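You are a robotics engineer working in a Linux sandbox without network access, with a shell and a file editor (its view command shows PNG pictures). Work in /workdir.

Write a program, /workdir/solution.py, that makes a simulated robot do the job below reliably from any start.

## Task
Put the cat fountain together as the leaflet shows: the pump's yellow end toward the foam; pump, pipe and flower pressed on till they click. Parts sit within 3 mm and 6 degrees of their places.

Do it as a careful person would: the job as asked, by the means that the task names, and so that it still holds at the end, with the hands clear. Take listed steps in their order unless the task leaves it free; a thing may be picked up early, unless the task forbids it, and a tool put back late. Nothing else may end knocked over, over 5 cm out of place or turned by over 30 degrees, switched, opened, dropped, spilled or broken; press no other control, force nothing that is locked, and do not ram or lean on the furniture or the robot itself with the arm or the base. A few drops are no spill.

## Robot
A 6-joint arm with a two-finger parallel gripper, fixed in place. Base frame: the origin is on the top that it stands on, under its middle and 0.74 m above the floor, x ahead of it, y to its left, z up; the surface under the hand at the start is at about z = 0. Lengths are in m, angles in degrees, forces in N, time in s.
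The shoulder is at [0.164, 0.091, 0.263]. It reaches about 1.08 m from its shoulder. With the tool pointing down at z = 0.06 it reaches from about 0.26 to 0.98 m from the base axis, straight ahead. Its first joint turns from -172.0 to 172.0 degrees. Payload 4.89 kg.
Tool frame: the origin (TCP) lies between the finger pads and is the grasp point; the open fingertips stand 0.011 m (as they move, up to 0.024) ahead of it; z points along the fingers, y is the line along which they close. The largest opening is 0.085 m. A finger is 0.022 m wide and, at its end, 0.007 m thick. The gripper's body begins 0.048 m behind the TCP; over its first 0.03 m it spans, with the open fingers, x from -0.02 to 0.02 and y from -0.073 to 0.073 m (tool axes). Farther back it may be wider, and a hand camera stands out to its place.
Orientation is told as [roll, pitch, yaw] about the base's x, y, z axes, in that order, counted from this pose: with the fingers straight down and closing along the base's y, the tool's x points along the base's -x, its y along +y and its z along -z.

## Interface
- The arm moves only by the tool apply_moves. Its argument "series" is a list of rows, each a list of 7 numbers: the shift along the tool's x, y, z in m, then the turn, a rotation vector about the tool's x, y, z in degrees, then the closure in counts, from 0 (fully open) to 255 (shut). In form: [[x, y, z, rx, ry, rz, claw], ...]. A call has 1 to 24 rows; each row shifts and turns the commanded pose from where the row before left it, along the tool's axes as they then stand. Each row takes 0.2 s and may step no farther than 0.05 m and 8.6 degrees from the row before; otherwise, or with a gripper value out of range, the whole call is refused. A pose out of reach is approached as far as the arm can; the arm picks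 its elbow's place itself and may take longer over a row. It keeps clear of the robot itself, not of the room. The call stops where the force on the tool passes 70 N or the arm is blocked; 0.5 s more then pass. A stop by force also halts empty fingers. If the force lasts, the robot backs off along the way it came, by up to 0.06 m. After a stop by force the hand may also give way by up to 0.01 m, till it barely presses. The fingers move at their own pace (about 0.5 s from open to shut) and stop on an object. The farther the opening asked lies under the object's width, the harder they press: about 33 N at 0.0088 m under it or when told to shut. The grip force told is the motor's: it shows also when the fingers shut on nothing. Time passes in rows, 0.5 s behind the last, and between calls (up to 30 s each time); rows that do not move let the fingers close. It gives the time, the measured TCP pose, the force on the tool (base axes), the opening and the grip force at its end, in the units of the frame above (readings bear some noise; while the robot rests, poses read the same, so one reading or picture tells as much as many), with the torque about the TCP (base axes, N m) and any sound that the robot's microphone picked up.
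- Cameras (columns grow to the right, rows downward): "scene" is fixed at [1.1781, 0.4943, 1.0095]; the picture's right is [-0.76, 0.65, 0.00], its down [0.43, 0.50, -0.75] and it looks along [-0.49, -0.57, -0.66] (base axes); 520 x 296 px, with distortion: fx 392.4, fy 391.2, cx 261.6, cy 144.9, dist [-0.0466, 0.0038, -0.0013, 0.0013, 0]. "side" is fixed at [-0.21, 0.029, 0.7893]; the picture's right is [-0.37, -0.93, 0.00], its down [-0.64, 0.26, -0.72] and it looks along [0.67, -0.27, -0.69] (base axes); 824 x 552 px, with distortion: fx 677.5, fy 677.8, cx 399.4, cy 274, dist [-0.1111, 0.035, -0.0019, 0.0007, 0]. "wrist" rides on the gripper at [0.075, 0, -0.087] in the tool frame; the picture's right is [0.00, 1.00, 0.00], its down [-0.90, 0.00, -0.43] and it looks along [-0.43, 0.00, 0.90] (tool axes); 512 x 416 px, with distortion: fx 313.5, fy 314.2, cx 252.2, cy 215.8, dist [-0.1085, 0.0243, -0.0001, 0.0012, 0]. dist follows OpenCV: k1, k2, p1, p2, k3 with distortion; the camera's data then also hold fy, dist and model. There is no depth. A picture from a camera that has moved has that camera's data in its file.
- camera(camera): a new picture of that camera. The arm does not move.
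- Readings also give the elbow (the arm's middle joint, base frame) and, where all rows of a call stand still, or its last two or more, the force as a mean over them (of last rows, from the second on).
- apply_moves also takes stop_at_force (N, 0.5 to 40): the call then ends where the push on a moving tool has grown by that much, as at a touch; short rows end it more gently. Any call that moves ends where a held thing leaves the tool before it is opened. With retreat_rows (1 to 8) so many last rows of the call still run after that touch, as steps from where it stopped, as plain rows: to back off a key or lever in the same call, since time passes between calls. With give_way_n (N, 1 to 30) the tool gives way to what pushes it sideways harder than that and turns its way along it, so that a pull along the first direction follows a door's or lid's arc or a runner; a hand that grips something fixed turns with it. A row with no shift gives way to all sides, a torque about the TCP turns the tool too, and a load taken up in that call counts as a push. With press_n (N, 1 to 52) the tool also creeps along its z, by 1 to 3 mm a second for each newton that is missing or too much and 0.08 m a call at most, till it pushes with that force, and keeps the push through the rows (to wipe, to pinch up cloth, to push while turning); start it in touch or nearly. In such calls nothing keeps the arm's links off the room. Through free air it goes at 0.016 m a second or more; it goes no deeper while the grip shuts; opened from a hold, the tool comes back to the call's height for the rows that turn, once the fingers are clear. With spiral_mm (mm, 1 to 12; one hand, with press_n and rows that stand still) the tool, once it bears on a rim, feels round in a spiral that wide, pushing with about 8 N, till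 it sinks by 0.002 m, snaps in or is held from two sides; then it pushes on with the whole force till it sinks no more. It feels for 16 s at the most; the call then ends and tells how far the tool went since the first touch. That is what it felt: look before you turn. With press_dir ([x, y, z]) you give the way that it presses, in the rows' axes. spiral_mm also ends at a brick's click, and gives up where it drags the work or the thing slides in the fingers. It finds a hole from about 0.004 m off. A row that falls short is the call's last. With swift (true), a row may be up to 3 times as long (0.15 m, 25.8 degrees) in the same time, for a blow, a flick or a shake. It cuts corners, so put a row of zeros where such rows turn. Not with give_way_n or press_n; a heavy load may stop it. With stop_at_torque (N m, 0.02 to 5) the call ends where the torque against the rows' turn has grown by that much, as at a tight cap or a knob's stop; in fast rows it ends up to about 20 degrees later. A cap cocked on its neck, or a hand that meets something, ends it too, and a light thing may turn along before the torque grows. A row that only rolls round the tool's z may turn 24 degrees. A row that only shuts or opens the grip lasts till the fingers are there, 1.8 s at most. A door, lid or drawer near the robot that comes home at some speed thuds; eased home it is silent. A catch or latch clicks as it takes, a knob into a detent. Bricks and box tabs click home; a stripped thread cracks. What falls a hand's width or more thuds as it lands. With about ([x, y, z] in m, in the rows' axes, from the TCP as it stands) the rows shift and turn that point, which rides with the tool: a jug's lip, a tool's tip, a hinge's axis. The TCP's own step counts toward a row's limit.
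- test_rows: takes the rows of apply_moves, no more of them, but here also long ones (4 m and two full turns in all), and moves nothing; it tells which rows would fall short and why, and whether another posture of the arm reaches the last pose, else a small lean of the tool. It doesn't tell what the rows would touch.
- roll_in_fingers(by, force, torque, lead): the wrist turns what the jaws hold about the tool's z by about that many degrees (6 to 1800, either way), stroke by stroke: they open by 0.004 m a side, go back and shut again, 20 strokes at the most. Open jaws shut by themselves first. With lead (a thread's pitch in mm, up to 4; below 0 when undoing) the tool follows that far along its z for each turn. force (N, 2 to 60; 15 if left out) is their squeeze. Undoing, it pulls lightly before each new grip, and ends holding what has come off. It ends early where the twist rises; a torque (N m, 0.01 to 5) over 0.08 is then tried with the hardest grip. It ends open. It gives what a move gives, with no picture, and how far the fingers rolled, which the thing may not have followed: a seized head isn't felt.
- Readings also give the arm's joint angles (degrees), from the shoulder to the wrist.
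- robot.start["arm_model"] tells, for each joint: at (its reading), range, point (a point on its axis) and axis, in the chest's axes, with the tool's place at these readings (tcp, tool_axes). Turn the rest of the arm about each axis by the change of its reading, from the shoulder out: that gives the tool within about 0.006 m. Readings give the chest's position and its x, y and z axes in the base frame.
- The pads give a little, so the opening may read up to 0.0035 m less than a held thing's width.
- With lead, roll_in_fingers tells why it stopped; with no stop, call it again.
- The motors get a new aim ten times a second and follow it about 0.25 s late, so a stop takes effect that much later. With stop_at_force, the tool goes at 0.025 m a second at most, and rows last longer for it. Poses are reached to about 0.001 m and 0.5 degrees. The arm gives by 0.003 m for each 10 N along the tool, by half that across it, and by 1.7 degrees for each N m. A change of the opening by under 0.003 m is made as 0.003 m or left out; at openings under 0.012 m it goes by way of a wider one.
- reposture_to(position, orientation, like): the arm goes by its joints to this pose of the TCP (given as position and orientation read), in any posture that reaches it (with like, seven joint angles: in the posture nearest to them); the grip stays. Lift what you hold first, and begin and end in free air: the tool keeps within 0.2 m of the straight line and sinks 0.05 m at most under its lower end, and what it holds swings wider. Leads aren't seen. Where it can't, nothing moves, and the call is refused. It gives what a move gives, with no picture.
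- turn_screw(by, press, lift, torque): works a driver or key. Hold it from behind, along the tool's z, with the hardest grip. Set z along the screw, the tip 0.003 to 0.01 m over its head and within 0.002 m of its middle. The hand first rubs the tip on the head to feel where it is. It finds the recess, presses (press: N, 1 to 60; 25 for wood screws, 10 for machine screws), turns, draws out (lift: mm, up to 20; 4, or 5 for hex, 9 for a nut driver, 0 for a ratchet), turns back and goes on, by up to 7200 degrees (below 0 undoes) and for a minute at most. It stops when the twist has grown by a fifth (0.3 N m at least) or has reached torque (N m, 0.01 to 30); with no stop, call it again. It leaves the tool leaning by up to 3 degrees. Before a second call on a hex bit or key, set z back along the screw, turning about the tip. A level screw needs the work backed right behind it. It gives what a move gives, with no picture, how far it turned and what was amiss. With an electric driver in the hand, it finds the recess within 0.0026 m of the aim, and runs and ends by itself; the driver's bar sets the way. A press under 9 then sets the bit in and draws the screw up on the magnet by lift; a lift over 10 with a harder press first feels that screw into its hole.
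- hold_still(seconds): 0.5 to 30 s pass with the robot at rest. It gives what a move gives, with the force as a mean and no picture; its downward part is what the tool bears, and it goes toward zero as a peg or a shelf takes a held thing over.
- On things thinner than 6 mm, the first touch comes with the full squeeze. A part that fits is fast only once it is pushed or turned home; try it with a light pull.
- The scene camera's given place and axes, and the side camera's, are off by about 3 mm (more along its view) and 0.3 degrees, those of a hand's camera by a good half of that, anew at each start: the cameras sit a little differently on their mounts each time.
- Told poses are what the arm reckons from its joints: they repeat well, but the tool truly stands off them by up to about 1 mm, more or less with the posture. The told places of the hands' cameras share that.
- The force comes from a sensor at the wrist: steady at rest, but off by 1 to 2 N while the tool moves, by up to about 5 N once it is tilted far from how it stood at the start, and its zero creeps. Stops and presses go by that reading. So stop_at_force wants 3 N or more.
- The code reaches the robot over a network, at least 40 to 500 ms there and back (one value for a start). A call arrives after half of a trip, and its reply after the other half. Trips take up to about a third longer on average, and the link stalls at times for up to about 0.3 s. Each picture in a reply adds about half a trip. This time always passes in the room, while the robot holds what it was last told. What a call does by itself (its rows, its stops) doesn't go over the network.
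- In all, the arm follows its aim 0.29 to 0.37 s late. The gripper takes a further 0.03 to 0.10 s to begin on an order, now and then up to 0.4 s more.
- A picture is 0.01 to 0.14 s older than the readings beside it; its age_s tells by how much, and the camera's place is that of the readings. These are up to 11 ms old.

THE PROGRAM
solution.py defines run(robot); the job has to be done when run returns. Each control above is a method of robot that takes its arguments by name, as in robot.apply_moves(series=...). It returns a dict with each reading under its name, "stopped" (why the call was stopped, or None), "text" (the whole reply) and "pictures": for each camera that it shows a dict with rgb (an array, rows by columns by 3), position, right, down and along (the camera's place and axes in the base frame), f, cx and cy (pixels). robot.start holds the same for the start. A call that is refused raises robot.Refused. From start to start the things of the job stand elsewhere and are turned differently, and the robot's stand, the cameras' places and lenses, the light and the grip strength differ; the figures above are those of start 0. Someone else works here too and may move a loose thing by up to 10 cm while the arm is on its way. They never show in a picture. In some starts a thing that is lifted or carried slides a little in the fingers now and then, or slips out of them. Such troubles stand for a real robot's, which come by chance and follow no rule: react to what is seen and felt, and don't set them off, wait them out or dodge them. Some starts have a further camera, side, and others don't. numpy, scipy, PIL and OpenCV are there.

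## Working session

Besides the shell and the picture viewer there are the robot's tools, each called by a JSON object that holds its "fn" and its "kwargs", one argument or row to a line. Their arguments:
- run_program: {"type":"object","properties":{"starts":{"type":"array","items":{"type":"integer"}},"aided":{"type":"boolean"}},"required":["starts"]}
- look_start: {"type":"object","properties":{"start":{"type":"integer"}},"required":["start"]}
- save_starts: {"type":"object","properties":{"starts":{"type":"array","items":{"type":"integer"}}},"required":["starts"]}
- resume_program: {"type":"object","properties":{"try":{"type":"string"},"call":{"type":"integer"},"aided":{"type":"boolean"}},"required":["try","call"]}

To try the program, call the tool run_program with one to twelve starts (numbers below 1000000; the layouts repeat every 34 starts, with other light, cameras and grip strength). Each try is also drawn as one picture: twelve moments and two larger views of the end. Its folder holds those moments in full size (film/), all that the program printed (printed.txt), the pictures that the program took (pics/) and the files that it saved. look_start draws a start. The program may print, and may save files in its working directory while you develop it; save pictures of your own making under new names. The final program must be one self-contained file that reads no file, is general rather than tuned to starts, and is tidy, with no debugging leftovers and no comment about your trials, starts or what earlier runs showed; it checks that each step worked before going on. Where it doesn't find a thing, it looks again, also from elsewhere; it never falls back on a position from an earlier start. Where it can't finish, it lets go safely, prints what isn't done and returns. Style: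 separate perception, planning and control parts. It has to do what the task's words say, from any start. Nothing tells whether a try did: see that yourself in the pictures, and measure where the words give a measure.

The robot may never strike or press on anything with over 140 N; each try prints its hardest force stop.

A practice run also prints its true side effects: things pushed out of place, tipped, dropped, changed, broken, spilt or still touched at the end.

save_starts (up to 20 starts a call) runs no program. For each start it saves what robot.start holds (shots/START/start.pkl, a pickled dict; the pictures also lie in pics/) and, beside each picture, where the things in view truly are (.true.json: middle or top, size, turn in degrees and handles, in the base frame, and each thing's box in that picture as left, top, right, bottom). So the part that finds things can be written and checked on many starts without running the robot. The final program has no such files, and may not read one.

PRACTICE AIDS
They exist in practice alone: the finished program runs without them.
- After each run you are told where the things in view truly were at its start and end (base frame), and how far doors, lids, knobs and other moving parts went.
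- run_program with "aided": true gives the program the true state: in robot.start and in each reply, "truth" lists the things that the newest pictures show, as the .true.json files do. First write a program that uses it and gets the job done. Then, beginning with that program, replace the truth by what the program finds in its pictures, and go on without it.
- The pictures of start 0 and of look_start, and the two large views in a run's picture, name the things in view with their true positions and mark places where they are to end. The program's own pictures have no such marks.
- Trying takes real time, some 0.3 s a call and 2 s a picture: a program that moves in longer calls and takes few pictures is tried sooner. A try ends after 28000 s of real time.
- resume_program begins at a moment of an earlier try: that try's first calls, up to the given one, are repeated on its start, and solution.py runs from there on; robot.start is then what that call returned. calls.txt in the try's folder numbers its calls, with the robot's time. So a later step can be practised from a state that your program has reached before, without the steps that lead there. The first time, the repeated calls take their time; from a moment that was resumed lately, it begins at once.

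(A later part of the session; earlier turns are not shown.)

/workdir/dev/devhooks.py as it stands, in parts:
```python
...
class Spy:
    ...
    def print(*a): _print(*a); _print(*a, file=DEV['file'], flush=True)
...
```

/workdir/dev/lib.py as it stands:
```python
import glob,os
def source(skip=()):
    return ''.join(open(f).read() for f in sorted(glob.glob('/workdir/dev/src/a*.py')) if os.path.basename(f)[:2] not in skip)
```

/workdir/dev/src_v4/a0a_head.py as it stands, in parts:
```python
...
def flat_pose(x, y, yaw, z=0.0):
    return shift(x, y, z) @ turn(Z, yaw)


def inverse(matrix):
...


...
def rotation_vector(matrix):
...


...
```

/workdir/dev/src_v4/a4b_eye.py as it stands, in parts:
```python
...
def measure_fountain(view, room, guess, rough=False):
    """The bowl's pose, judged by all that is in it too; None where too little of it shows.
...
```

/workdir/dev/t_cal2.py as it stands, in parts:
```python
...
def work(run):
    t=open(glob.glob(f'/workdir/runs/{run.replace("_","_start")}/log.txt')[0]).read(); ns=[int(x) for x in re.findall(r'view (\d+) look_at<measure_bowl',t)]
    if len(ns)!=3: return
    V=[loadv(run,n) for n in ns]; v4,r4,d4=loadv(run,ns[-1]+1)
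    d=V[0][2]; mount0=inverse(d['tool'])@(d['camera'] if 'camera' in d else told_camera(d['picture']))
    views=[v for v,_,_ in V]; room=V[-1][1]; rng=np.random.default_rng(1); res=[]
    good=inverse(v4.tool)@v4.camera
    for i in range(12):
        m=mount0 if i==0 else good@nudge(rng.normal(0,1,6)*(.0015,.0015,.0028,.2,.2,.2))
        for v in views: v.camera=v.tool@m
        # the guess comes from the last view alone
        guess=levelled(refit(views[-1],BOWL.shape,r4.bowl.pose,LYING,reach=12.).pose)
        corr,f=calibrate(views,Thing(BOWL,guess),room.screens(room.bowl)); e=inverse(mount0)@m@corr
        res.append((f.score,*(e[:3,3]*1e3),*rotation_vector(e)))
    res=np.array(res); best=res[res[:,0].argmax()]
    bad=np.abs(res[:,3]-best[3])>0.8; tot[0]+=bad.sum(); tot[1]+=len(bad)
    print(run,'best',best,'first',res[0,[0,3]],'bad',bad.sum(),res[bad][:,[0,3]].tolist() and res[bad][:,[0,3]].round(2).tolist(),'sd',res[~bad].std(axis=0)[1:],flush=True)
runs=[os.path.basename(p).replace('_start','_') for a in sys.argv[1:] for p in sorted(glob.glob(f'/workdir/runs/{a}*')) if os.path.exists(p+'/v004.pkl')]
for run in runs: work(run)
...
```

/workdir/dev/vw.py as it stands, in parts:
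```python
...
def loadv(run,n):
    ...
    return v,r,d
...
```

```bash
cd /workdir/dev && cat > t_strip.py <<'E'
"""does the bowl fit under a held part come back to the same pose from perturbed priors?"""
from vw import *
import os,re,collections
log=lambda *a:None
S=collections.defaultdict(list)
def work(run):
    t=open(glob.glob(f'/workdir/runs/{run.replace("_","_start")}/log.txt')[0]).read(); seen=collections.Counter()
    for n in re.findall(r'view (\d+) check_hold<check_both',t):
        v,r,d=loadv(run,int(n)); k=r.held.kind.name; seen[k]+=1
        if seen[k]>2: continue
        rng=np.random.default_rng(int(n)); res=[]; p0=r.bowl.pose
        for i in range(6):
            g=p0@flat_pose(*(rng.uniform(-1,1,3)*(.004,.004,.7)*(i>0)))
            f=measure_fountain(v,r,g,ROUGH)
            if f: e=inverse(p0)@f.pose; res.append((f.score,*(e[:2,3]*1e3),rotation_vector(e)[2]))
        if not res: S[k,seen[k]].append((np.nan,)*3); print(run,n,k,'none'); continue
        res=np.array(res); best=res[res[:,0].argmax()]; bad=np.linalg.norm(res[:,1:3]-best[1:3],axis=1)>1.0
        S[k,seen[k]].append((bad.mean(),np.linalg.norm(best[1:3]),best[0]))
        if bad.sum()>1 or np.linalg.norm(best[1:3])>2: print(run,n,k,seen[k],'best',best,'first',res[0],'bad',res[bad][:,:3].round(1).tolist(),flush=True)
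ROUGH=bool(int(sys.argv[1]))
runs=[os.path.basename(p).replace('_start','_') for a in sys.argv[2:] for p in sorted(glob.glob(f'/workdir/runs/{a}*')) if os.path.exists(p+'/v004.pkl')]
for run in runs: work(run)
for k in S: print(k,len(S[k]),np.nanmean(S[k],axis=0))
E
time python3 t_strip.py 1 019 020 2>&1 | cut -c1-220
```

```text
[0] fountain [ 0.74  0.33 -0.08  0.02] 0.71 268 0.3,-0.1,0
[0] fountain [ 2.68  3.68 -0.7   0.02] 0.71 269 0.3,-0.1,0
[0] fountain [-0.13  4.3  -0.65  0.02] 0.71 269 0.3,-0.1,0
[0] fountain [-3.12  2.06 -0.52  0.02] 0.71 269 0.3,-0.1,0
[0] fountain [ 4.08  0.79 -0.52  0.02] 0.71 269 0.3,-0.1,0
[0] fountain [1.46 0.2  0.45 0.02] 0.71 269 0.3,-0.1,0
[0] fountain [0.02 0.37 0.13 0.16] 0.62 100 0.3,0.3,0
[0] fountain [-2.87 -0.76  0.04  0.16] 0.63 100 0.3,0.3,0
[0] fountain [-2.05 -1.35  0.21  0.16] 0.62 100 0.4,0.3,0
[0] fountain [-0.53 -1.64  0.61  0.17] 0.63 100 0.3,0.3,0
[0] fountain [-1.16 -1.53  0.23  0.17] 0.62 100 0.3,0.3,0
[0] fountain [-0.02  2.54 -0.06  0.16] 0.62 100 0.3,0.3,0
[0] fountain [-1.23 -0.17  0.06 -0.06] 0.74 267 -1.3,-0.2,0
[0] fountain [ 2.3   1.33 -0.23 -0.08] 0.76 282 -1.3,-0.2,0
[0] fountain [-3.47 -0.49  0.32 -0.06] 0.74 266 -1.3,-0.2,0
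[0] fountain [-4.55 -3.56  0.13 -0.07] 0.74 262 -1.3,-0.2,0
[0] fountain [-0.5  -1.06 -0.24 -0.08] 0.76 282 -1.3,-0.2,0
[0] fountain [-2.19  0.37  0.14 -0.06] 0.74 266 -1.3,-0.2,0
[0] fountain [-0.65 -0.29 -0.03  0.15] 0.65 184 -2.0,-0.5,0
[0] fountain [-0.84  0.43  0.57  0.15] 0.65 184 -2.0,-0.5,0
[0] fountain [ 2.53 -4.18 -0.31  0.14] 0.65 184 -2.0,-0.5,0
[0] fountain [-0.24 -1.4   0.29  0.15] 0.65 184 -2.0,-0.5,0
[0] fountain [0.9  3.14 0.6  0.15] 0.64 190 -2.0,-0.5,0
[0] fountain [-3.08 -2.82  0.66  0.14] 0.65 184 -2.0,-0.5,0
[0] fountain [ 0.55  0.45  0.02 -0.01] 0.72 187 -1.2,0.1,0
[0] fountain [ 1.54  4.51  0.45 -0.05] 0.73 162 -1.2,0.1,0
[0] fountain [-3.34 -1.83  0.54 -0.02] 0.76 166 -1.1,0.1,0
[0] fountain [ 2.68 -1.65 -0.56 -0.05] 0.75 170 -1.2,0.1,0
[0] fountain [ 1.7  -1.76  0.51 -0.04] 0.75 170 -1.2,0.1,0
[0] fountain [ 0.21 -0.32 -0.38 -0.01] 0.72 187 -1.2,0.1,0
[0] fountain [ 0.28  0.29 -0.08  0.04] 0.72 195 -1.0,0.3,0
[0] fountain [-1.42 -2.19 -0.15  0.03] 0.75 181 -1.0,0.4,0
[0] fountain [-0.68  2.77 -0.02  0.18] 0.73 184 -0.9,0.2,0
[0] fountain [2.97 0.01 0.27 0.2 ] 0.71 194 -0.9,0.1,0
[0] fountain [-3.4   0.11  0.33  0.04] 0.73 192 -1.0,0.3,0
[0] fountain [ 2.22 -0.13 -0.57  0.04] 0.72 195 -1.0,0.3,0
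[0] fountain [ 0.29 -0.25 -0.02 -0.02] 0.74 76 -1.0,-0.4,0
[0] fountain [ 3.71 -1.81 -0.61 -0.02] 0.73 76 -1.0,-0.4,0
[0] fountain [ 0.49  1.04 -0.16 -0.02] 0.73 76 -1.0,-0.4,0
[0] fountain [-1.55  2.83  0.52 -0.02] 0.74 76 -0.9,-0.4,0
[0] fountain [-0.83  3.4   0.6  -0.02] 0.74 76 -0.9,-0.4,0
[0] fountain [ 1.72  2.04 -0.4  -0.01] 0.73 76 -1.0,-0.4,0
[0] fountain [-0.5  -0.78  0.06  0.01] 0.52 166 -1.5,-1.2,0
[0] fountain [-0.91 -3.56  0.29 -0.  ] 0.53 166 0.7,-1.1,0
[0] fountain [-0.55 -1.6   0.28  0.01] 0.52 166 -1.5,-1.2,0
[0] fountain [ 0.36 -2.6  -0.42  0.01] 0.53 166 0.3,-1.1,0
[0] fountain [ 0.5  -0.23 -0.08  0.  ] 0.52 166 -1.8,-1.2,0
[0] fountain [-1.92 -4.04  0.68 -0.01] 0.51 166 0.8,-0.9,0
019_47 41 holder 2 best [ 0.53  1.69 -0.77  0.08] first [ 0.52 -0.5  -0.78  0.06] bad [[0.5, -0.5, -0.8], [0.5, -0.5, -0.8], [0.5, -0.8, -0.8]]
[0] fountain [0.42 0.18 0.02 0.66] 0.67 691 -0.6,-0.7,0
[0] fountain [-0.52 -3.3   0.6   0.65] 0.66 654 -0.6,-0.7,0
[0] fountain [-0.62 -2.03  0.    0.66] 0.67 675 -0.6,-0.7,0
[0] fountain [-1.57 -2.87  0.02  0.66] 0.66 654 -0.6,-0.7,0
[0] fountain [-1.92  3.63 -0.32  0.49] 0.64 625 -0.6,-0.8,0
[0] fountain [-1.85  3.48  0.48  0.56] 0.64 638 -0.7,-0.9,0
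[0] fountain [ 0.03 -0.1   0.08  0.61] 0.64 612 -0.6,-0.8,0
[0] fountain [ 3.14 -3.83  0.33  0.54] 0.63 555 -0.7,-0.8,0
[0] fountain [ 2.39 -2.97  0.05  0.57] 0.62 573 -0.6,-0.8,0
[0] fountain [ 2.5  -2.13 -0.32  0.56] 0.63 566 -0.7,-0.8,0
[0] fountain [-0.41 -2.67 -0.08  0.6 ] 0.63 595 -0.6,-0.8,0
[0] fountain [ 0.56  1.42 -0.22  0.61] 0.65 609 -0.6,-0.8,0
[0] fountain [-0.6   1.2  -0.04  0.06] 0.52 137 -1.2,0.4,0
[0] fountain [ 1.03 -0.35 -0.63  0.07] 0.51 137 -1.3,0.4,0
[0] fountain [-0.73 -1.78 -0.5   0.07] 0.52 135 -1.2,0.4,0
[0] fountain [ 1.5  -1.39  0.62  0.07] 0.55 128 -1.2,0.4,0
[0] fountain [1.59 2.75 0.49 0.06] 0.51 137 -1.3,0.4,0
[0] fountain [-0.13  0.14  0.05  0.07] 0.52 137 -1.2,0.4,0
[0] fountain [0. 0. 0. 0.] 0.0 0 -1.0,0.4,0
[0] fountain [0. 0. 0. 0.] 0.0 0 -0.8,-2.0,-0
[0] fountain [0. 0. 0. 0.] 0.0 0 -1.9,-1.4,-0
[0] fountain [0. 0. 0. 0.] 0.0 0 2.9,0.5,0
[0] fountain [0.39 0.52 0.39 0.  ] 0.78 64 -3.1,-0.2,0
[0] fountain [0. 0. 0. 0.] 0.0 0 -2.4,0.3,-1
019_47 63 dish none
[0] fountain [ 1.12 -0.6  -0.1   0.02] 0.64 328 -0.1,0.2,0
[0] fountain [-2.39 -2.47  0.01 -0.02] 0.65 372 0.1,0.3,0
[0] fountain [ 3.45  3.19 -0.57 -0.11] 0.62 373 -0.2,0.1,-0
[0] fountain [ 3.21  3.12  0.04 -0.11] 0.62 372 -0.2,0.1,-0
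[0] fountain [ 3.7   2.86  0.19 -0.11] 0.62 372 -0.2,0.1,-0
[0] fountain [ 2.63 -2.32  0.36  0.02] 0.64 328 -0.1,0.2,0
[0] fountain [-0.1  -0.08 -0.02  0.19] 0.65 314 -0.2,0.1,-0
[0] fountain [-1.21  2.24  0.66  0.11] 0.68 402 -0.2,0.1,0
[0] fountain [-0.24  2.24 -0.16  0.11] 0.66 380 -0.2,0.1,-0
[0] fountain [ 3.58 -2.52  0.17  0.2 ] 0.65 314 -0.2,0.2,0
[0] fountain [ 1.37 -1.36 -0.57  0.2 ] 0.65 313 -0.2,0.2,0
[0] fountain [ 2.21 -0.44 -0.59  0.2 ] 0.65 313 -0.2,0.2,0
[0] fountain [-0.04  0.    0.04 -0.04] 0.59 351 0.7,-0.4,-0
[0] fountain [ 2.51  1.2   0.42 -0.05] 0.59 351 0.7,-0.4,-0
[0] fountain [-1.38  3.07 -0.5  -0.04] 0.59 351 0.7,-0.4,-0
[0] fountain [-2.9   3.96 -0.01 -0.04] 0.59 351 0.7,-0.4,-0
[0] fountain [ 3.09  1.94  0.15 -0.04] 0.59 351 0.7,-0.4,-0
[0] fountain [ 0.33  0.26 -0.56 -0.04] 0.59 351 0.7,-0.4,-0
[0] fountain [ 0.67 -0.02  0.24 -0.05] 0.42 187 1.0,0.1,-0
[0] fountain [ 2.61  3.29 -0.31 -0.05] 0.42 187 1.0,0.1,-0
[0] fountain [-0.2   3.91 -0.25 -0.05] 0.42 187 1.0,0.1,-0
[0] fountain [-3.18  1.69 -0.15 -0.05] 0.42 187 1.0,0.1,-0
[0] fountain [ 4.    0.42 -0.17 -0.05] 0.42 187 1.0,0.1,-0
[0] fountain [ 1.4  -0.12  0.73 -0.06] 0.42 187 1.0,0.1,-0
[0] fountain [-0.1  -0.11  0.02 -0.14] 0.51 419 0.8,-0.5,-0
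[0] fountain [ 3.23 -3.86 -0.08 -0.14] 0.51 419 0.8,-0.5,-0
[0] fountain [-1.25 -0.73  0.06 -0.14] 0.53 400 0.8,-0.5,-0
[0] fountain [ 2.92  1.36 -0.3  -0.14] 0.51 421 0.8,-0.6,-0
[0] fountain [-3.39 -3.19 -0.6  -0.13] 0.52 394 0.8,-0.5,-0
[0] fountain [ 3.68 -2.04 -0.22 -0.14] 0.51 420 0.8,-0.6,-0
[0] fountain [ 0.52  0.2  -0.05  0.06] 0.4 300 0.9,0.0,-1
[0] fountain [3.31 0.78 0.5  0.02] 0.39 299 1.3,-1.1,0
[0] fountain [-1.72 -0.11  0.21  0.06] 0.4 300 0.9,0.0,-1
[0] fountain [-2.79 -3.24  0.05  0.06] 0.4 305 0.9,0.0,-1
[0] fountain [ 1.24 -0.71 -0.35  0.06] 0.4 300 0.9,0.0,-1
[0] fountain [-0.43  0.74  0.03  0.06] 0.4 300 0.9,0.0,-1
[0] fountain [-0.18 -0.71  0.09 -0.2 ] 0.5 489 1.2,-0.7,-0
[0] fountain [-1.88 -3.24  0.   -0.19] 0.51 487 1.2,-0.7,-0
[0] fountain [-1.25  1.98  0.03 -0.19] 0.51 496 1.2,-0.7,-0
[0] fountain [ 2.42 -0.78  0.3  -0.2 ] 0.5 481 1.2,-0.7,-0
[0] fountain [-3.88 -0.94  0.49 -0.19] 0.51 480 1.3,-0.7,-0
[0] fountain [ 1.74 -1.25 -0.45 -0.21] 0.51 469 1.3,-0.8,-1
[0] fountain [-0.24  0.2  -0.1  -0.26] 0.43 521 0.9,-0.8,-1
[0] fountain [ 1.11 -3.46 -0.59 -0.24] 0.42 516 1.1,-0.9,-1
[0] fountain [ 3.66  2.62  0.18 -0.28] 0.43 514 0.9,-0.8,-1
[0] fountain [-3.79  0.95  0.35 -0.26] 0.44 506 0.9,-0.8,-1
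[0] fountain [-3.15 -3.25  0.09 -0.22] 0.44 480 1.1,-0.9,-1
[0] fountain [ 0.9  -1.99  0.15 -0.24] 0.42 487 1.1,-0.9,-1
[0] fountain [-0.01 -0.18  0.   -0.04] 0.79 76 1.0,-0.3,-0
[0] fountain [ 1.92 -0.89  0.2  -0.04] 0.79 76 1.0,-0.4,-0
[0] fountain [-2.03 -0.54  0.42 -0.04] 0.79 76 1.0,-0.3,-0
[0] fountain [-0.16  1.88  0.63 -0.04] 0.79 76 1.0,-0.3,-0
[0] fountain [ 3.01  1.11  0.67 -0.04] 0.79 76 1.0,-0.4,-0
[0] fountain [-2.13 -2.63  0.67 -0.04] 0.79 76 1.0,-0.3,-0
[0] fountain [-0.34 -0.2   0.02  0.03] 0.72 168 1.0,-0.7,-0
[0] fountain [-1.41 -0.06 -0.37  0.02] 0.72 168 1.1,-0.6,-0
[0] fountain [-2.95 -3.39  0.    0.02] 0.71 168 1.2,-0.3,-0
[0] fountain [-3.27 -3.47 -0.21  0.01] 0.71 168 1.4,-0.0,-0
[0] fountain [-2.21  2.38 -0.48  0.03] 0.71 168 1.1,-0.6,-0
[0] fountain [-3.3  -3.51  0.56  0.  ] 0.7 168 1.5,0.2,-0
[0] fountain [-0.27  0.23  0.05  0.15] 0.65 684 0.8,-0.7,-0
[0] fountain [ 1.28 -0.41 -0.35  0.15] 0.65 677 0.8,-0.7,-0
[0] fountain [ 2.45  2.36 -0.54  0.07] 0.67 634 0.8,-0.8,-0
[0] fountain [-1.62 -1.87 -0.18  0.1 ] 0.65 643 0.8,-0.7,-0
[0] fountain [2.01 2.41 0.46 0.15] 0.65 658 0.8,-0.7,-0
[0] fountain [-0.13 -0.29 -0.61  0.15] 0.65 679 0.8,-0.7,-0
[0] fountain [ 0.31  0.35 -0.06  0.01] 0.62 598 0.7,-0.3,-0
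[0] fountain [ 3.71 -1.22 -0.62 -0.07] 0.65 547 0.6,-0.4,-0
[0] fountain [ 0.5   1.64 -0.2   0.01] 0.62 598 0.7,-0.3,-0
[0] fountain [-1.55  3.5   0.57  0.01] 0.59 548 0.6,-0.3,-0
[0] fountain [-0.83  4.05  0.64 -0.  ] 0.59 547 0.6,-0.3,-0
[0] fountain [ 1.72  2.64 -0.42 -0.05] 0.61 570 0.6,-0.4,-0
[0] fountain [-0.14  0.14  0.02 -0.04] 0.76 141 1.0,-0.3,-0
[0] fountain [ 2.04 -2.14  0.42 -0.04] 0.76 141 1.0,-0.4,-0
[0] fountain [-2.56 -1.73  0.13 -0.03] 0.77 138 1.0,-0.3,-0
[0] fountain [-0.1  -3.13 -0.38 -0.04] 0.76 141 1.0,-0.3,-0
[0] fountain [ 2.58 -1.85  0.16 -0.04] 0.77 139 1.0,-0.4,-0
[0] fountain [-4.02  2.43  0.15 -0.02] 0.77 137 1.0,-0.3,-0
[0] fountain [ 0.1  -0.3   0.39  0.  ] 0.73 100 1.3,-0.3,-0
[0] fountain [ 0.14 -0.69 -0.27  0.  ] 0.73 101 -0.5,-3.8,-0
[0] fountain [0. 0. 0. 0.] 0.0 0 4.1,-2.8,-1
[0] fountain [-0.03 -3.44  0.43  0.  ] 0.72 101 2.9,2.7,-0
[0] fountain [0. 0. 0. 0.] 0.0 0 2.6,-4.6,0
[0] fountain [ 0.15 -0.21  0.51  0.  ] 0.72 101 -0.3,-3.4,-0
020_42 52 dish 2 best [ 0.73  0.1  -0.3   0.39] first [ 0.73  0.1  -0.3   0.39] bad [[0.7, -3.8, -0.3], [0.7, 3.5, -0.3], [0.7, -3.3, -0.3]]
[0] fountain [0.05 0.23 0.01 0.14] 0.61 452 1.2,-0.3,-0
[0] fountain [1.31 1.09 0.49 0.13] 0.6 468 1.2,-0.3,-0
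[0] fountain [ 0.63 -1.63  0.34  0.09] 0.63 349 1.3,-0.3,-0
[0] fountain [1.33 2.72 0.02 0.11] 0.6 519 1.2,-0.3,-0
[0] fountain [-2.7  -3.67  0.02 -0.24] 0.56 458 1.8,0.4,-0
[0] fountain [-1.14  3.64  0.35  0.12] 0.59 520 1.2,-0.3,-0
[0] fountain [-0.16 -0.18  0.01 -0.15] 0.63 408 1.3,-0.5,-0
[0] fountain [ 2.07 -3.    0.5  -0.25] 0.64 368 1.3,-0.7,-0
[0] fountain [ 1.3   2.65 -0.04 -0.22] 0.63 484 1.3,-0.6,-0
[0] fountain [-2.71 -0.4   0.33 -0.02] 0.56 408 1.6,0.3,-0
[0] fountain [-2.77  0.47  0.36 -0.07] 0.6 454 1.7,0.4,-0
[0] fountain [-0.56 -3.71 -0.54 -0.08] 0.64 379 1.4,-0.4,-0
[0] fountain [-0.51  0.18  0.06 -0.24] 0.74 346 -0.6,0.2,0
[0] fountain [ 2.29  0.09  0.57 -0.24] 0.74 346 -0.6,0.2,0
[0] fountain [-2.02 -2.55  0.16 -0.24] 0.74 346 -0.6,0.2,0
[0] fountain [-4.15 -2.43  0.28 -0.24] 0.74 346 -0.6,0.2,0
[0] fountain [-1.14 -1.84 -0.39 -0.24] 0.74 346 -0.6,0.2,0
[0] fountain [-3.96  3.03 -0.27 -0.25] 0.74 346 -0.6,0.2,0
[0] fountain [ 0.37  0.3  -0.3  -0.24] 0.63 180 -1.0,-0.1,-0
[0] fountain [ 4.17  3.01 -0.81 -0.23] 0.62 180 -1.0,-0.1,-0
[0] fountain [ 3.84  3.16 -0.83 -0.23] 0.62 180 -1.0,-0.1,-0
[0] fountain [-0.6   1.34 -0.3  -0.24] 0.63 180 -1.0,-0.1,-0
[0] fountain [-0.95  2.1   0.18 -0.24] 0.63 180 -1.0,-0.1,-0
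[0] fountain [-1.93 -1.06 -0.33 -0.24] 0.63 180 -1.0,-0.1,-0
[0] fountain [ 0.11 -0.05  0.   -0.11] 0.59 416 -0.8,0.1,-0
[0] fountain [ 1.32 -1.    0.66 -0.11] 0.59 418 -0.8,0.1,-0
[0] fountain [-2.89 -2.9   0.62 -0.09] 0.58 391 -0.8,0.1,-0
[0] fountain [-2.28  2.44 -0.23 -0.11] 0.55 390 -0.8,0.2,0
[0] fountain [ 2.86 -1.64 -0.62 -0.12] 0.59 415 -0.8,0.2,-0
[0] fountain [-3.72 -1.36  0.44 -0.12] 0.58 388 -0.8,0.1,-0
[0] fountain [-0.15  0.62 -0.07 -0.19] 0.49 317 -0.6,-0.5,-0
[0] fountain [ 0.9   2.9   0.1  -0.19] 0.49 317 -0.6,-0.5,-0
[0] fountain [ 0.42 -0.25 -0.41 -0.19] 0.49 323 -0.6,-0.5,-0
[0] fountain [ 3.72  2.58 -0.21 -0.19] 0.5 317 -0.6,-0.5,-0
[0] fountain [ 3.14 -3.35 -0.54 -0.19] 0.47 338 -0.6,-0.5,-0
[0] fountain [ 3.55  0.08 -0.22 -0.19] 0.49 317 -0.6,-0.5,-0
[0] fountain [ 0.82  0.23  0.25 -0.22] 0.62 285 -1.4,-0.1,0
[0] fountain [-0.37  0.57 -0.33 -0.24] 0.62 286 -1.5,-0.1,0
[0] fountain [-1.97 -2.3   0.92 -0.26] 0.62 285 -1.4,-0.3,0
[0] fountain [ 0.38 -0.63  0.83 -0.21] 0.62 286 -1.4,-0.1,0
[0] fountain [ 0.98  1.55  0.6  -0.2 ] 0.61 286 -1.4,-0.0,0
[0] fountain [-1.56  0.83  0.78 -0.21] 0.61 285 -1.5,-0.1,0
[0] fountain [ 1.82  2.92  0.19 -0.01] 0.71 153 -3.1,-3.1,0
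[0] fountain [ 3.3   1.35 -0.01  0.09] 0.69 153 -1.5,-2.7,1
[0] fountain [ 2.5   2.15 -0.13  0.14] 0.69 149 -1.6,-0.0,0
[0] fountain [ 1.97  3.5   0.31 -0.01] 0.71 153 -3.0,-3.0,0
[0] fountain [3.37 0.33 0.33 0.13] 0.69 149 -1.3,-0.0,0
[0] fountain [ 1.45 -0.14 -0.01  0.1 ] 0.7 149 -2.0,-0.3,1
020_49 23 pipe 2 best [0.71 1.82 2.92 0.19] first [0.71 1.82 2.92 0.19] bad [[0.7, 0.2, 2.6], [0.7, 0.1, -0.1], [0.7, -0.1, -0.0], [0.7, 0.6, 0.2]]
[0] fountain [-0.51  0.66 -0.13  0.  ] 0.82 74 -0.8,-0.0,-0
[0] fountain [1.3  3.63 0.54 0.  ] 0.82 74 -0.8,-0.0,-0
[0] fountain [0.31 1.62 0.53 0.  ] 0.82 74 -0.8,-0.0,-0
[0] fountain [ 1.54 -1.64 -0.29  0.01] 0.82 74 -0.8,-0.0,-0
[0] fountain [-4.3  -2.21 -0.32  0.01] 0.82 74 -0.9,-0.0,-0
[0] fountain [ 1.96 -2.07 -0.02  0.01] 0.82 74 -0.8,-0.0,-0
[0] fountain [ 0.    0.11 -0.    0.01] 0.81 64 -0.9,-0.1,-0
[0] fountain [-0.38 -2.14 -0.5   0.01] 0.81 64 -1.3,-0.1,-0
[0] fountain [0.68 3.23 0.13 0.  ] 0.81 64 -0.2,-0.1,-0
[0] fountain [-0.34  2.11 -0.2   0.  ] 0.81 64 -1.3,-0.1,-0
[0] fountain [-2.14  0.99  0.05 -0.01] 0.8 64 -2.0,-0.2,-0
[0] fountain [-1.36 -0.75 -0.32 -0.  ] 0.81 64 -1.7,-0.2,-0
020_49 30 holder none
[0] fountain [-0.3  -0.24  0.13  0.21] 0.62 684 -0.9,0.1,0
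[0] fountain [-1.91  1.18  0.17  0.18] 0.61 660 -0.9,0.1,0
[0] fountain [-4.16  3.2   0.56  0.14] 0.59 634 -0.9,0.1,0
[0] fountain [ 2.72 -3.08 -0.19  0.15] 0.66 599 -0.8,0.1,0
[0] fountain [ 1.73  2.82 -0.04  0.14] 0.6 647 -0.9,-0.0,0
[0] fountain [ 2.16  1.57 -0.08  0.18] 0.61 677 -0.9,-0.0,0
[0] fountain [ 0.14  0.19 -0.11  0.12] 0.59 595 -1.0,-0.1,0
[0] fountain [-0.91 -3.28  0.52  0.11] 0.63 552 -1.0,-0.1,0
[0] fountain [-2.55  0.21 -0.03  0.11] 0.58 591 -1.0,-0.1,0
[0] fountain [0.22 3.13 0.51 0.1 ] 0.57 580 -1.0,-0.1,0
[0] fountain [-1.75 -1.18  0.02  0.11] 0.58 590 -1.0,-0.1,0
[0] fountain [-0.06  1.03  0.03  0.12] 0.59 595 -1.0,-0.1,0
[0] fountain [ 0.17 -0.31 -0.14  0.01] 0.51 138 -1.2,-0.1,-0
[0] fountain [-0.78 -1.57  0.56  0.01] 0.54 126 -1.2,-0.1,-0
[0] fountain [ 0.32  5.6   0.18 -0.01] 0.57 124 -3.0,-10.0,0
[0] fountain [ 0.34  6.38  0.05 -0.01] 0.57 124 2.3,-9.7,0
[0] fountain [ 1.11 -2.02 -0.69  0.03] 0.59 106 -1.1,-0.1,-0
[0] fountain [-0.4   3.53  0.36  0.01] 0.51 138 -1.2,-0.1,-0
020_49 49 dish 1 best [ 0.59  0.11 -0.26 -0.08] first [ 0.51  0.17 -0.31 -0.14] bad [[0.6, 2.5, 9.6], [0.6, -2.8, 9.5]]
[0] fountain [0. 0. 0. 0.] 0.0 0 -1.2,-0.1,-0
[0] fountain [-0.  0. -0.  0.] 0.0 0 -5.0,1.8,0
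[0] fountain [0. 0. 0. 0.] 0.0 0 2.3,-0.3,-0
[0] fountain [0. 0. 0. 0.] 0.0 0 0.9,-3.9,-0
[0] fountain [-0.28  2.73  0.34  0.  ] 0.73 103 0.5,0.3,-0
[0] fountain [ 0.  0. -0. -0.] 0.0 0 -5.0,-0.9,1
[0] fountain [ 0.11  0.27  0.   -0.04] 0.61 377 -1.3,-0.4,-0
[0] fountain [ 2.4   0.33 -0.41  0.03] 0.64 421 -1.4,-0.4,-0
[0] fountain [-3.27 -3.27  0.67 -0.33] 0.52 436 0.5,-0.3,0
[0] fountain [ 0.18  1.56 -0.14 -0.04] 0.61 377 -1.3,-0.4,-0
[0] fountain [3.88 1.6  0.53 0.03] 0.64 421 -1.4,-0.4,-0
[0] fountain [-3.62 -0.44 -0.02 -0.05] 0.6 391 -1.3,-0.4,-0
< truncated lines 253-680 >
...0] fountain [ 1.67 -1.4   0.46 -0.05] 0.55 418 0.1,1.5,-0
[0] fountain [ 0.18  0.33 -0.04  0.23] 0.61 385 -0.0,2.0,-0
[0] fountain [-1.17  2.67  0.57  0.17] 0.58 445 -0.2,1.8,-0
[0] fountain [ 0.    2.72 -0.18  0.23] 0.59 444 -0.0,2.0,-0
[0] fountain [ 3.85 -2.25  0.2   0.13] 0.57 351 0.1,2.0,0
[0] fountain [ 0.86 -1.19 -0.58 -0.11] 0.55 306 -0.3,1.3,-0
[0] fountain [ 2.45 -0.1  -0.62  0.18] 0.59 387 -0.0,2.0,-0
[0] fountain [-0.53 -0.21  0.18  0.1 ] 0.83 198 -0.0,-0.1,1
[0] fountain [ 3.26  2.57 -0.41  0.1 ] 0.83 198 -0.0,-0.1,1
[0] fountain [ 2.93  2.72 -0.44  0.1 ] 0.83 198 -0.0,-0.1,1
[0] fountain [-1.5   0.84  0.16  0.1 ] 0.83 198 -0.0,-0.1,1
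[0] fountain [-1.84  1.56  0.68  0.1 ] 0.83 198 -0.0,-0.1,1
[0] fountain [-2.83 -1.57  0.16  0.11] 0.83 198 -0.0,-0.1,1
[0] fountain [-0.05  0.16 -0.01 -0.14] 0.72 150 -0.2,-0.1,0
[0] fountain [ 2.48  1.37  0.36 -0.14] 0.71 150 -0.2,-0.1,0
[0] fountain [-1.37  3.25 -0.56 -0.14] 0.72 150 -0.2,-0.1,1
[0] fountain [-2.89  4.13 -0.08 -0.14] 0.73 150 -0.2,-0.1,0
[0] fountain [ 3.06  2.09  0.1  -0.14] 0.71 150 -0.2,-0.1,0
[0] fountain [ 0.32  0.41 -0.6  -0.14] 0.72 150 -0.2,-0.1,1
[0] fountain [ 1.02 -0.59  0.2   0.15] 0.67 431 -0.2,-0.1,1
[0] fountain [ 4.34 -4.35  0.11  0.15] 0.66 430 -0.2,-0.1,1
[0] fountain [-0.14 -1.21  0.24  0.15] 0.67 427 -0.2,-0.1,1
[0] fountain [ 4.03  0.88 -0.13  0.15] 0.68 430 -0.2,-0.1,1
[0] fountain [-2.25 -3.69 -0.41  0.13] 0.65 403 -0.2,-0.1,1
[0] fountain [ 4.79 -2.51 -0.04  0.14] 0.68 425 -0.2,-0.1,1
[0] fountain [ 0.1  -0.34  0.    0.03] 0.54 302 0.1,-0.2,1
[0] fountain [ 3.62  1.16 -0.3   0.03] 0.54 302 0.1,-0.2,1
[0] fountain [-2.14 -0.65  0.26  0.03] 0.54 302 0.1,-0.2,1
[0] fountain [-3.22 -3.76  0.09  0.03] 0.54 302 0.1,-0.2,1
[0] fountain [ 0.82 -1.24 -0.3   0.03] 0.54 302 0.1,-0.2,1
[0] fountain [-0.86  0.2   0.08  0.03] 0.54 302 0.1,-0.2,1
[0] fountain [-0.3   0.03 -0.06 -0.4 ] 0.48 526 -0.4,-0.5,1
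[0] fountain [ 3.55  3.57  0.28 -0.33] 0.48 481 -0.3,-0.4,1
[0] fountain [-3.29 -3.58 -0.09 -0.41] 0.47 556 -0.4,-0.5,1
[0] fountain [-2.57  1.37 -0.5  -0.43] 0.48 537 -0.3,-0.5,1
[0] fountain [-2.79  3.42 -0.69 -0.43] 0.48 522 -0.3,-0.5,1
[0] fountain [ 1.04  2.56 -0.03 -0.36] 0.48 515 -0.3,-0.4,1
[0] fountain [-0.02  0.04 -0.11 -0.48] 0.46 452 -0.4,-0.5,0
[0] fountain [ 1.99  3.01  0.54 -0.47] 0.49 437 -0.3,-0.3,0
[0] fountain [ 0.92  1.01  0.54 -0.46] 0.49 411 -0.4,-0.4,0
[0] fountain [ 2.21 -2.23 -0.26 -0.37] 0.45 430 -0.4,-0.3,0
[0] fountain [-3.85 -2.82 -0.29 -0.47] 0.46 453 -0.4,-0.4,0
[0] fountain [ 2.63 -2.65  0.01 -0.37] 0.45 429 -0.4,-0.3,0
[0] fountain [ 0.03  0.28 -0.07 -0.09] 0.77 78 -1.3,-0.4,0
[0] fountain [-3.43  3.46  0.62 -0.06] 0.77 78 -1.2,-0.2,0
[0] fountain [ 0.36 -2.98 -0.5  -0.09] 0.77 78 -1.3,-0.4,0
[0] fountain [-3.05 -2.24  0.39 -0.07] 0.77 78 -1.2,-0.3,0
[0] fountain [-3.65  1.37  0.62 -0.06] 0.77 78 -1.2,-0.2,0
[0] fountain [ 3.54  4.03 -0.19 -0.09] 0.77 78 -1.3,-0.5,0
[0] fountain [ 0.02 -0.5  -0.    0.01] 0.73 168 -0.8,-0.6,0
[0] fountain [ 0.72 -1.96 -0.02  0.  ] 0.73 168 -0.8,-0.6,0
[0] fountain [-0.24 -3.49  0.35  0.  ] 0.73 168 -0.8,-0.6,0
[0] fountain [ 2.65  0.88  0.12 -0.  ] 0.74 168 -0.9,-0.8,0
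[0] fountain [-1.15 -3.96  0.39  0.  ] 0.73 168 -0.8,-0.5,0
[0] fountain [ 1.62  1.91  0.02 -0.  ] 0.74 168 -0.9,-0.7,0
[0] fountain [-0.05  0.05  0.07  0.34] 0.71 576 -0.9,-0.7,0
[0] fountain [-2.54 -2.75  0.29  0.26] 0.69 572 -0.8,-0.6,0
[0] fountain [-0.14 -0.77  0.29  0.34] 0.71 572 -0.9,-0.7,0
[0] fountain [-1.03 -1.79 -0.42  0.34] 0.71 568 -0.9,-0.6,0
[0] fountain [ 1.24  0.61 -0.07  0.33] 0.71 576 -0.9,-0.7,0
[0] fountain [-3.68 -3.39  0.71  0.26] 0.68 584 -0.8,-0.5,0
[0] fountain [0.06 0.08 0.01 0.35] 0.68 465 -0.9,-0.6,0
[0] fountain [-1.49  3.33 -0.66  0.34] 0.68 464 -0.9,-0.6,0
[0] fountain [-2.   -2.21  0.53  0.35] 0.68 463 -0.9,-0.5,0
[0] fountain [ 0.46  1.1  -0.59  0.35] 0.68 465 -0.9,-0.6,0
[0] fountain [-1.08 -2.49  0.09  0.35] 0.68 463 -0.9,-0.6,0
[0] fountain [ 2.19 -0.34  0.61  0.33] 0.68 463 -0.9,-0.6,0
[0] fountain [ 0.   -0.   -0.01 -0.01] 0.52 140 -0.9,-0.5,0
[0] fountain [-3.27  3.23 -0.24 -0.01] 0.79 76 -0.9,-0.3,0
[0] fountain [-2.5 -1.5 -0.7 -0. ] 0.52 140 -0.9,-0.4,0
[0] fountain [-2.07  1.65  0.27  0.  ] 0.52 138 -0.9,-0.4,0
[0] fountain [-0.76 -1.04  0.43 -0.01] 0.52 140 -0.9,-0.4,0
[0] fountain [-2.19 -3.16 -0.29 -0.  ] 0.52 140 -0.9,-0.4,0
[0] fountain [ 0.25 -0.44  0.03  0.  ] 0.68 104 -0.4,-0.4,0
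[0] fountain [0.43 2.85 0.1  0.  ] 0.67 104 -0.1,0.3,0
[0] fountain [ 0.14  2.47 -0.5   0.01] 0.68 104 0.1,0.6,0
[0] fountain [ 0.09 -0.26 -0.25  0.  ] 0.68 104 1.0,2.5,0
[0] fountain [-0.27  2.16 -0.35  0.01] 0.69 104 -1.9,-3.5,0
[0] fountain [-0.28 -2.99 -0.59  0.01] 0.68 104 -1.1,-1.7,0
020_57 54 dish 2 best [ 0.69 -3.14 -0.46  0.03] first [ 0.68  0.25 -0.44  0.03] bad [[0.7, 0.2, -0.4], [0.7, 1.1, -0.5], [0.7, 1.5, -0.5], [0.7, 3.5, -0.5], [0.7, -1.2, -0.4]]
[0] fountain [-0.18  0.04 -0.03  0.1 ] 0.62 365 -0.9,-0.7,-0
[0] fountain [-1.92  0.84 -0.8   0.37] 0.66 445 -1.2,-0.7,-0
[0] fountain [-1.84 -3.54  0.43  0.  ] 0.57 417 0.1,1.3,-0
[0] fountain [-1.8  -1.29 -0.2   0.16] 0.67 409 -1.0,-0.9,-0
[0] fountain [-0.75 -1.21  0.34  0.1 ] 0.62 365 -0.9,-0.7,-0
[0] fountain [ 0.12  3.61 -0.61  0.32] 0.61 428 -1.1,-0.7,-0
[0] fountain [-0.07  0.08  0.02 -0.  ] 0.61 357 -1.0,-0.8,-0
[0] fountain [ 1.61 -1.48 -0.58 -0.  ] 0.61 357 -1.0,-0.8,-0
[0] fountain [-0.2  -2.91 -0.45  0.02] 0.61 361 -1.0,-0.8,-0
[0] fountain [ 2.06 -2.51  0.69  0.01] 0.61 359 -1.0,-0.8,-0
[0] fountain [2.14 1.83 0.44 0.24] 0.58 418 -1.2,-0.7,-0
[0] fountain [ 0.42 -0.98  0.11 -0.  ] 0.61 357 -1.0,-0.8,-0
[0] fountain [-0.42 -0.05 -0.02 -0.28] 0.73 346 -0.3,-0.2,-0
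[0] fountain [ 0.63  2.22  0.14 -0.28] 0.73 346 -0.2,-0.2,-0
[0] fountain [ 0.15 -0.95 -0.35 -0.28] 0.73 346 -0.2,-0.2,-0
[0] fountain [ 3.45  1.9  -0.16 -0.28] 0.73 346 -0.2,-0.2,-0
[0] fountain [ 2.87 -4.06 -0.48 -0.28] 0.73 346 -0.2,-0.2,-0
[0] fountain [ 3.28 -0.61 -0.17 -0.28] 0.73 346 -0.2,-0.2,-0
[0] fountain [ 0.33 -0.05 -0.09 -0.3 ] 0.63 180 -0.6,-0.1,-0
[0] fountain [ 3.65 -3.78 -0.23 -0.32] 0.63 179 -0.5,-0.1,-1
[0] fountain [-0.83 -0.65 -0.07 -0.31] 0.63 179 -0.6,-0.1,-1
[0] fountain [ 3.35  1.39 -0.37 -0.3 ] 0.64 179 -0.5,-0.1,-0
[0] fountain [-2.96 -3.13 -0.69 -0.3 ] 0.64 180 -0.6,-0.1,-0
[0] fountain [ 4.11 -1.96 -0.34 -0.31] 0.63 179 -0.5,-0.1,-1
[0] fountain [ 0.23  0.05  0.07 -0.23] 0.58 419 -0.7,-0.3,-0
[0] fountain [ 3.3  -1.22 -0.42 -0.23] 0.59 418 -0.7,-0.2,-0
[0] fountain [ 2.61  2.24 -0.19 -0.23] 0.57 417 -0.7,-0.2,-0
[0] fountain [ 0.46  0.73  0.27 -0.23] 0.58 420 -0.7,-0.3,-0
[0] fountain [ 3.7   0.43  0.34 -0.23] 0.58 423 -0.7,-0.3,-0
[0] fountain [ 1.11 -0.29 -0.18 -0.22] 0.58 420 -0.7,-0.2,-0
[0] fountain [-0.14 -0.52  0.07 -0.22] 0.47 295 -0.4,0.2,-0
[0] fountain [-0.2  -1.03 -0.03 -0.22] 0.47 295 -0.4,0.2,-0
[0] fountain [-3.11  2.81 -0.27 -0.22] 0.46 303 -0.4,0.2,-0
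[0] fountain [-2.69 -2.21  0.19 -0.22] 0.47 295 -0.4,0.2,-0
[0] fountain [-3.66  3.25 -0.35 -0.22] 0.46 307 -0.4,0.2,-0
[0] fountain [-0.97  3.15  0.3  -0.22] 0.46 307 -0.4,0.2,-0
[0] fountain [-0.44  0.29 -0.04 -0.47] 0.59 351 0.1,-0.5,-0
[0] fountain [ 1.39  3.28  0.63 -0.48] 0.53 385 0.1,-0.5,-0
[0] fountain [ 0.39  1.26  0.63 -0.48] 0.57 357 0.1,-0.5,-0
[0] fountain [ 1.64 -2.   -0.21 -0.47] 0.58 370 0.1,-0.5,-0
[0] fountain [-4.28 -2.57 -0.23 -0.46] 0.54 394 0.1,-0.5,-0
[0] fountain [ 2.06 -2.42  0.06 -0.47] 0.56 381 0.1,-0.5,-0
[0] fountain [ 0.27 -0.24 -0.33 -0.21] 0.53 379 -0.1,-0.2,-1
[0] fountain [-0.49 -2.53 -0.84 -0.19] 0.48 424 -0.1,-0.2,-1
[0] fountain [ 1.57  2.91 -0.18 -0.21] 0.48 411 -0.0,-0.2,-1
[0] fountain [-0.46  1.78 -0.51 -0.21] 0.5 403 -0.1,-0.2,-1
[0] fountain [-3.39  0.63 -0.24 -0.24] 0.53 366 0.3,-0.3,-1
[0] fountain [-2.27 -1.15 -0.62 -0.22] 0.54 377 0.3,-0.3,-1
[0] fountain [-0.16  0.16 -0.13  0.03] 0.79 74 -0.6,-0.0,-0
[0] fountain [0.78 2.67 0.34 0.03] 0.79 74 -0.6,-0.0,-0
[0] fountain [ 3.73 -3.58  0.43  0.04] 0.79 74 -0.5,-0.0,-0
[0] fountain [-3.56  0.77 -0.42  0.03] 0.79 74 -0.7,0.0,-0
[0] fountain [ 2.89  0.09 -0.55  0.04] 0.79 74 -0.6,-0.0,-0
[0] fountain [2.92 2.24 0.42 0.03] 0.79 74 -0.6,-0.0,-0
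[0] fountain [0.22 0.04 0.02 0.01] 0.8 64 -0.9,0.0,-0
[0] fountain [-0.43 -2.85 -0.04  0.  ] 0.76 64 -4.0,0.9,-0
[0] fountain [-0.45 -3.87  0.18  0.  ] 0.76 64 -3.8,0.9,-0
[0] fountain [ 0.65 -1.38  0.67  0.01] 0.79 64 0.1,-0.3,-0
[0] fountain [-0.01 -2.19 -0.12  0.01] 0.8 64 -1.2,0.1,-0
[0] fountain [-0.04 -0.15  0.43  0.01] 0.8 64 -1.2,0.1,-0
020_58 60 holder none
[0] fountain [-0.28 -0.02 -0.    0.21] 0.65 679 -0.4,-0.1,-0
[0] fountain [-2.13  0.02  0.57  0.16] 0.64 654 -0.4,-0.1,-0
[0] fountain [ 0.39 -3.76  0.6   0.13] 0.64 625 -0.4,-0.3,-0
[0] fountain [-2.8   2.12  0.37  0.12] 0.63 628 -0.4,-0.1,-0
[0] fountain [ 3.26  3.11 -0.3   0.08] 0.63 602 -0.3,-0.1,-0
[0] fountain [-4.08  1.71  0.23  0.13] 0.64 645 -0.4,-0.1,-0
[0] fountain [-0.05 -0.03  0.02  0.12] 0.61 599 -0.4,-0.1,-0
[0] fountain [1.13 2.06 0.61 0.12] 0.61 591 -0.4,-0.1,-0
[0] fountain [ 0.09 -3.04  0.21  0.01] 0.6 548 -0.3,-0.2,-0
[0] fountain [-0.99 -0.29 -0.06  0.12] 0.61 598 -0.4,-0.1,-0
[0] fountain [ 0.71  2.99 -0.67  0.1 ] 0.6 577 -0.4,-0.1,-0
[0] fountain [2.34 1.22 0.38 0.04] 0.6 566 -0.3,-0.1,-0
[0] fountain [-0.51  0.03  0.08  0.14] 0.72 276 0.4,0.4,0
[0] fountain [-2.21 -2.46  0.02  0.15] 0.72 276 0.4,0.4,0
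[0] fountain [-1.58  2.67 -0.    0.15] 0.72 276 0.4,0.4,0
[0] fountain [ 2.08 -0.01  0.3   0.14] 0.72 276 0.3,0.4,0
[0] fountain [-4.2  -0.16  0.49  0.15] 0.72 276 0.4,0.4,0
[0] fountain [ 1.43 -0.38 -0.4   0.15] 0.72 276 0.3,0.4,0
[0] fountain [-0.31 -0.27 -0.59  0.24] 0.65 100 0.0,0.2,-0
[0] fountain [ 1.07 -3.68 -0.88  0.24] 0.65 99 0.0,0.2,-0
[0] fountain [ 3.58  2.13 -0.37  0.23] 0.65 100 0.0,0.2,-0
[0] fountain [-3.83  0.45 -0.24  0.23] 0.65 100 0.1,0.2,-0
[0] fountain [-3.16 -3.53 -0.3   0.24] 0.65 100 0.1,0.2,-0
[0] fountain [ 0.86 -2.29 -0.29  0.24] 0.65 100 0.0,0.2,-0
[0] fountain [ 0.52  0.24 -0.    0.18] 0.63 427 0.6,-0.5,0
[0] fountain [-0.7   0.37 -0.4   0.19] 0.61 409 0.6,-0.5,0
[0] fountain [-2.53 -2.93 -0.05  0.2 ] 0.6 402 0.6,-0.4,0
[0] fountain [-3.21 -3.01 -0.26  0.2 ] 0.59 401 0.6,-0.4,0
[0] fountain [-1.55  2.81 -0.5   0.2 ] 0.62 402 0.6,-0.5,0
[0] fountain [-3.45 -3.05  0.51  0.2 ] 0.6 402 0.6,-0.4,0
[0] fountain [-0.13 -0.11  0.06  0.29] 0.51 293 0.5,-0.6,0
[0] fountain [-3.74  3.07  0.76  0.29] 0.51 293 0.5,-0.6,0
[0] fountain [ 0.22 -3.38 -0.37  0.29] 0.5 299 0.5,-0.6,0
[0] fountain [-3.34 -2.63  0.53  0.29] 0.51 293 0.5,-0.6,0
[0] fountain [-3.97  0.98  0.76  0.29] 0.51 293 0.5,-0.6,0
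[0] fountain [ 3.53  3.64 -0.05  0.28] 0.51 293 0.5,-0.6,0
[0] fountain [-0.53 -0.09  0.01  0.16] 0.62 485 -0.0,-0.5,0
[0] fountain [ 3.02 -1.73 -0.63  0.21] 0.61 422 0.0,-0.6,0
[0] fountain [-0.33  1.16 -0.15  0.18] 0.63 448 -0.0,-0.5,0
[0] fountain [-2.39  2.95  0.53  0.18] 0.64 445 -0.0,-0.5,0
[0] fountain [-1.66  3.51  0.62  0.17] 0.63 455 -0.0,-0.5,0
[0] fountain [ 0.93  2.18 -0.4   0.17] 0.64 439 -0.0,-0.5,0
[0] fountain [ 0.11 -0.11  0.11  0.  ] 0.58 393 0.1,-0.6,0
[0] fountain [-2.44 -3.14  0.11  0.01] 0.59 349 0.1,-0.8,0
[0] fountain [ 0.03 -0.95  0.32 -0.  ] 0.58 391 0.1,-0.6,0
[0] fountain [-0.83 -2.2  -0.6   0.01] 0.59 350 0.1,-0.8,0
[0] fountain [ 1.49  0.4  -0.09  0.04] 0.57 373 0.2,-0.6,0
[0] fountain [-3.59 -3.8   0.51  0.01] 0.58 344 0.1,-0.8,0
[0] fountain [-0.03 -0.09  0.09  0.05] 0.82 76 0.2,0.5,0
[0] fountain [-0.95 -3.56  0.67  0.04] 0.82 76 0.2,0.5,0
[0] fountain [-1.04 -2.29  0.08  0.05] 0.82 76 0.2,0.5,0
[0] fountain [-1.97 -3.12  0.1   0.04] 0.82 76 0.2,0.5,0
[0] fountain [-2.32  3.48 -0.22  0.05] 0.82 76 0.2,0.5,0
[0] fountain [-2.21  3.35  0.65  0.05] 0.82 76 0.2,0.5,0
[0] fountain [-0.23 -0.11  0.01  0.01] 0.8 168 -0.1,0.4,0
[0] fountain [ 2.47 -3.83  0.27 -0.01] 0.79 168 -0.5,0.4,0
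[0] fountain [ 1.81 -2.96 -0.01 -0.  ] 0.79 168 -0.4,0.4,0
[0] fountain [ 1.94 -2.12 -0.39 -0.  ] 0.79 168 -0.4,0.4,0
[0] fountain [-0.5  -2.67 -0.15  0.02] 0.79 168 0.1,0.4,0
[0] fountain [ 0.19  1.41 -0.29  0.01] 0.8 168 -0.2,0.4,0
[0] fountain [-0.37  0.28  0.09  0.43] 0.66 688 -0.1,0.9,0
[0] fountain [-1.01  3.46  0.07  0.36] 0.63 636 -0.1,0.7,0
[0] fountain [-1.67  3.24 -0.5   0.4 ] 0.64 655 -0.1,0.8,0
[0] fountain [-3.76  0.51 -0.17  0.36] 0.64 673 -0.1,0.9,0
[0] fountain [ 2.39  2.86 -0.26  0.35] 0.66 632 -0.2,0.9,0
[0] fountain [ 0.53 -2.3  -0.53  0.37] 0.65 651 -0.1,0.9,0
[0] fountain [-0.01  0.1  -0.03  0.5 ] 0.65 609 -0.1,1.0,0
[0] fountain [ 2.04  0.15 -0.38  0.47] 0.66 565 -0.2,1.0,0
[0] fountain [-1.59 -3.48  0.57  0.48] 0.63 590 -0.1,1.0,0
[0] fountain [ 0.06  1.4  -0.17  0.51] 0.65 608 -0.1,1.0,0
[0] fountain [3.52 1.42 0.56 0.47] 0.66 561 -0.2,1.0,0
[0] fountain [-3.76 -0.6  -0.03  0.49] 0.63 606 -0.1,1.0,0
[0] fountain [ 0.01 -0.27 -0.08  0.05] 0.81 137 0.5,0.5,0
[0] fountain [-0.95 -0.04 -0.57  0.05] 0.81 137 0.6,0.5,0
[0] fountain [ 3.08  0.23 -0.03  0.04] 0.81 135 0.4,0.5,0
[0] fountain [-3.06 -2.6  -0.12  0.04] 0.81 135 0.7,0.5,0
[0] fountain [ 2.82 -2.1   0.29  0.03] 0.81 135 0.4,0.5,0
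[0] fountain [1.28 2.59 0.26 0.05] 0.81 137 0.5,0.5,0
[0] fountain [0.13 0.18 0.67 0.  ] 0.76 91 0.7,0.7,1
[0] fountain [-0.16  0.    0.32 -0.  ] 0.6 104 -1.2,1.3,0
[0] fountain [0.25 1.33 1.25 0.  ] 0.77 91 -0.7,0.7,1
[0] fountain [0. 0. 0. 0.] 0.0 0 3.8,-1.7,-0
[0] fountain [ 0.13 -2.61  0.01  0.  ] 0.76 95 3.2,0.7,1
[0] fountain [0. 0. 0. 0.] 0.0 0 2.3,-0.8,0
020_59 67 dish 2 best [ 0.77 -1.27  0.17  0.67] first [0.76 0.13 0.18 0.67] bad [[0.8, 0.1, 0.2], [0.8, 2.7, 0.2]]
[0] fountain [-0.03  0.04  0.4   0.08] 0.6 366 0.2,1.6,1
[0] fountain [ 0.28 -0.48  0.32 -0.06] 0.56 342 1.9,1.6,1
[0] fountain [ 3.88 -2.05 -0.3   0.07] 0.59 347 0.2,1.5,1
[0] fountain [-0.66 -0.1  -0.34 -0.03] 0.61 380 1.8,1.6,1
[0] fountain [ 0.68 -3.82 -0.08  0.  ] 0.57 381 1.9,1.6,1
[0] fountain [ 5.47  2.93 -0.17  0.03] 0.56 426 1.8,1.8,1
020_59 74 flower 1 best [0.61 1.56 0.01 0.31] first [ 0.6  -0.03  0.04  0.4 ] bad [[0.6, -0.0, 0.0], [0.6, -0.1, -0.0]]
[0] fountain [-0.01  0.18  0.    0.04] 0.61 311 0.2,1.8,1
[0] fountain [ 0.18 -3.27 -0.35  0.01] 0.59 311 1.9,1.8,1
[0] fountain [-1.94 -3.45 -0.6   0.12] 0.58 364 1.7,1.7,1
[0] fountain [ 3.93  1.13 -0.25  0.17] 0.55 368 0.2,2.1,1
[0] fountain [ 3.89  3.31 -0.48  0.17] 0.55 369 0.2,2.1,1
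[0] fountain [-2.48 -2.38 -0.52  0.06] 0.61 347 1.7,1.8,1
020_59 75 flower 2 best [ 0.61  1.49  0.17 -0.04] first [ 0.61 -0.01  0.18  0.  ] bad [[0.6, -0.0, 0.2], [0.6, 0.0, 0.5], [0.6, 0.0, 0.5]]
('pump', 1) 11 [0.   0.5  0.74]
('pump', 2) 11 [0.   0.39 0.65]
('foam', 1) 11 [0.   0.53 0.62]
('foam', 2) 11 [0.02 0.41 0.52]
('pipe', 1) 11 [0.   0.72 0.56]
('pipe', 2) 11 [0.06 0.58 0.54]
('holder', 1) 11 [0.   0.38 0.78]
('holder', 2) 11 [0.12 0.81 0.62]
('filter', 1) 11 [0.   0.36 0.66]
('filter', 2) 11 [0.   0.18 0.64]
('dish', 1) 10 [0.03 0.36 0.71]
('dish', 2) 10 [0.57 2.39 0.71]
('flower', 1) 10 [0.07 0.55 0.64]
('flower', 2) 10 [0.17 0.41 0.63]
real	1m33.270s
user	2m45.761s
sys	0m1.924s
```

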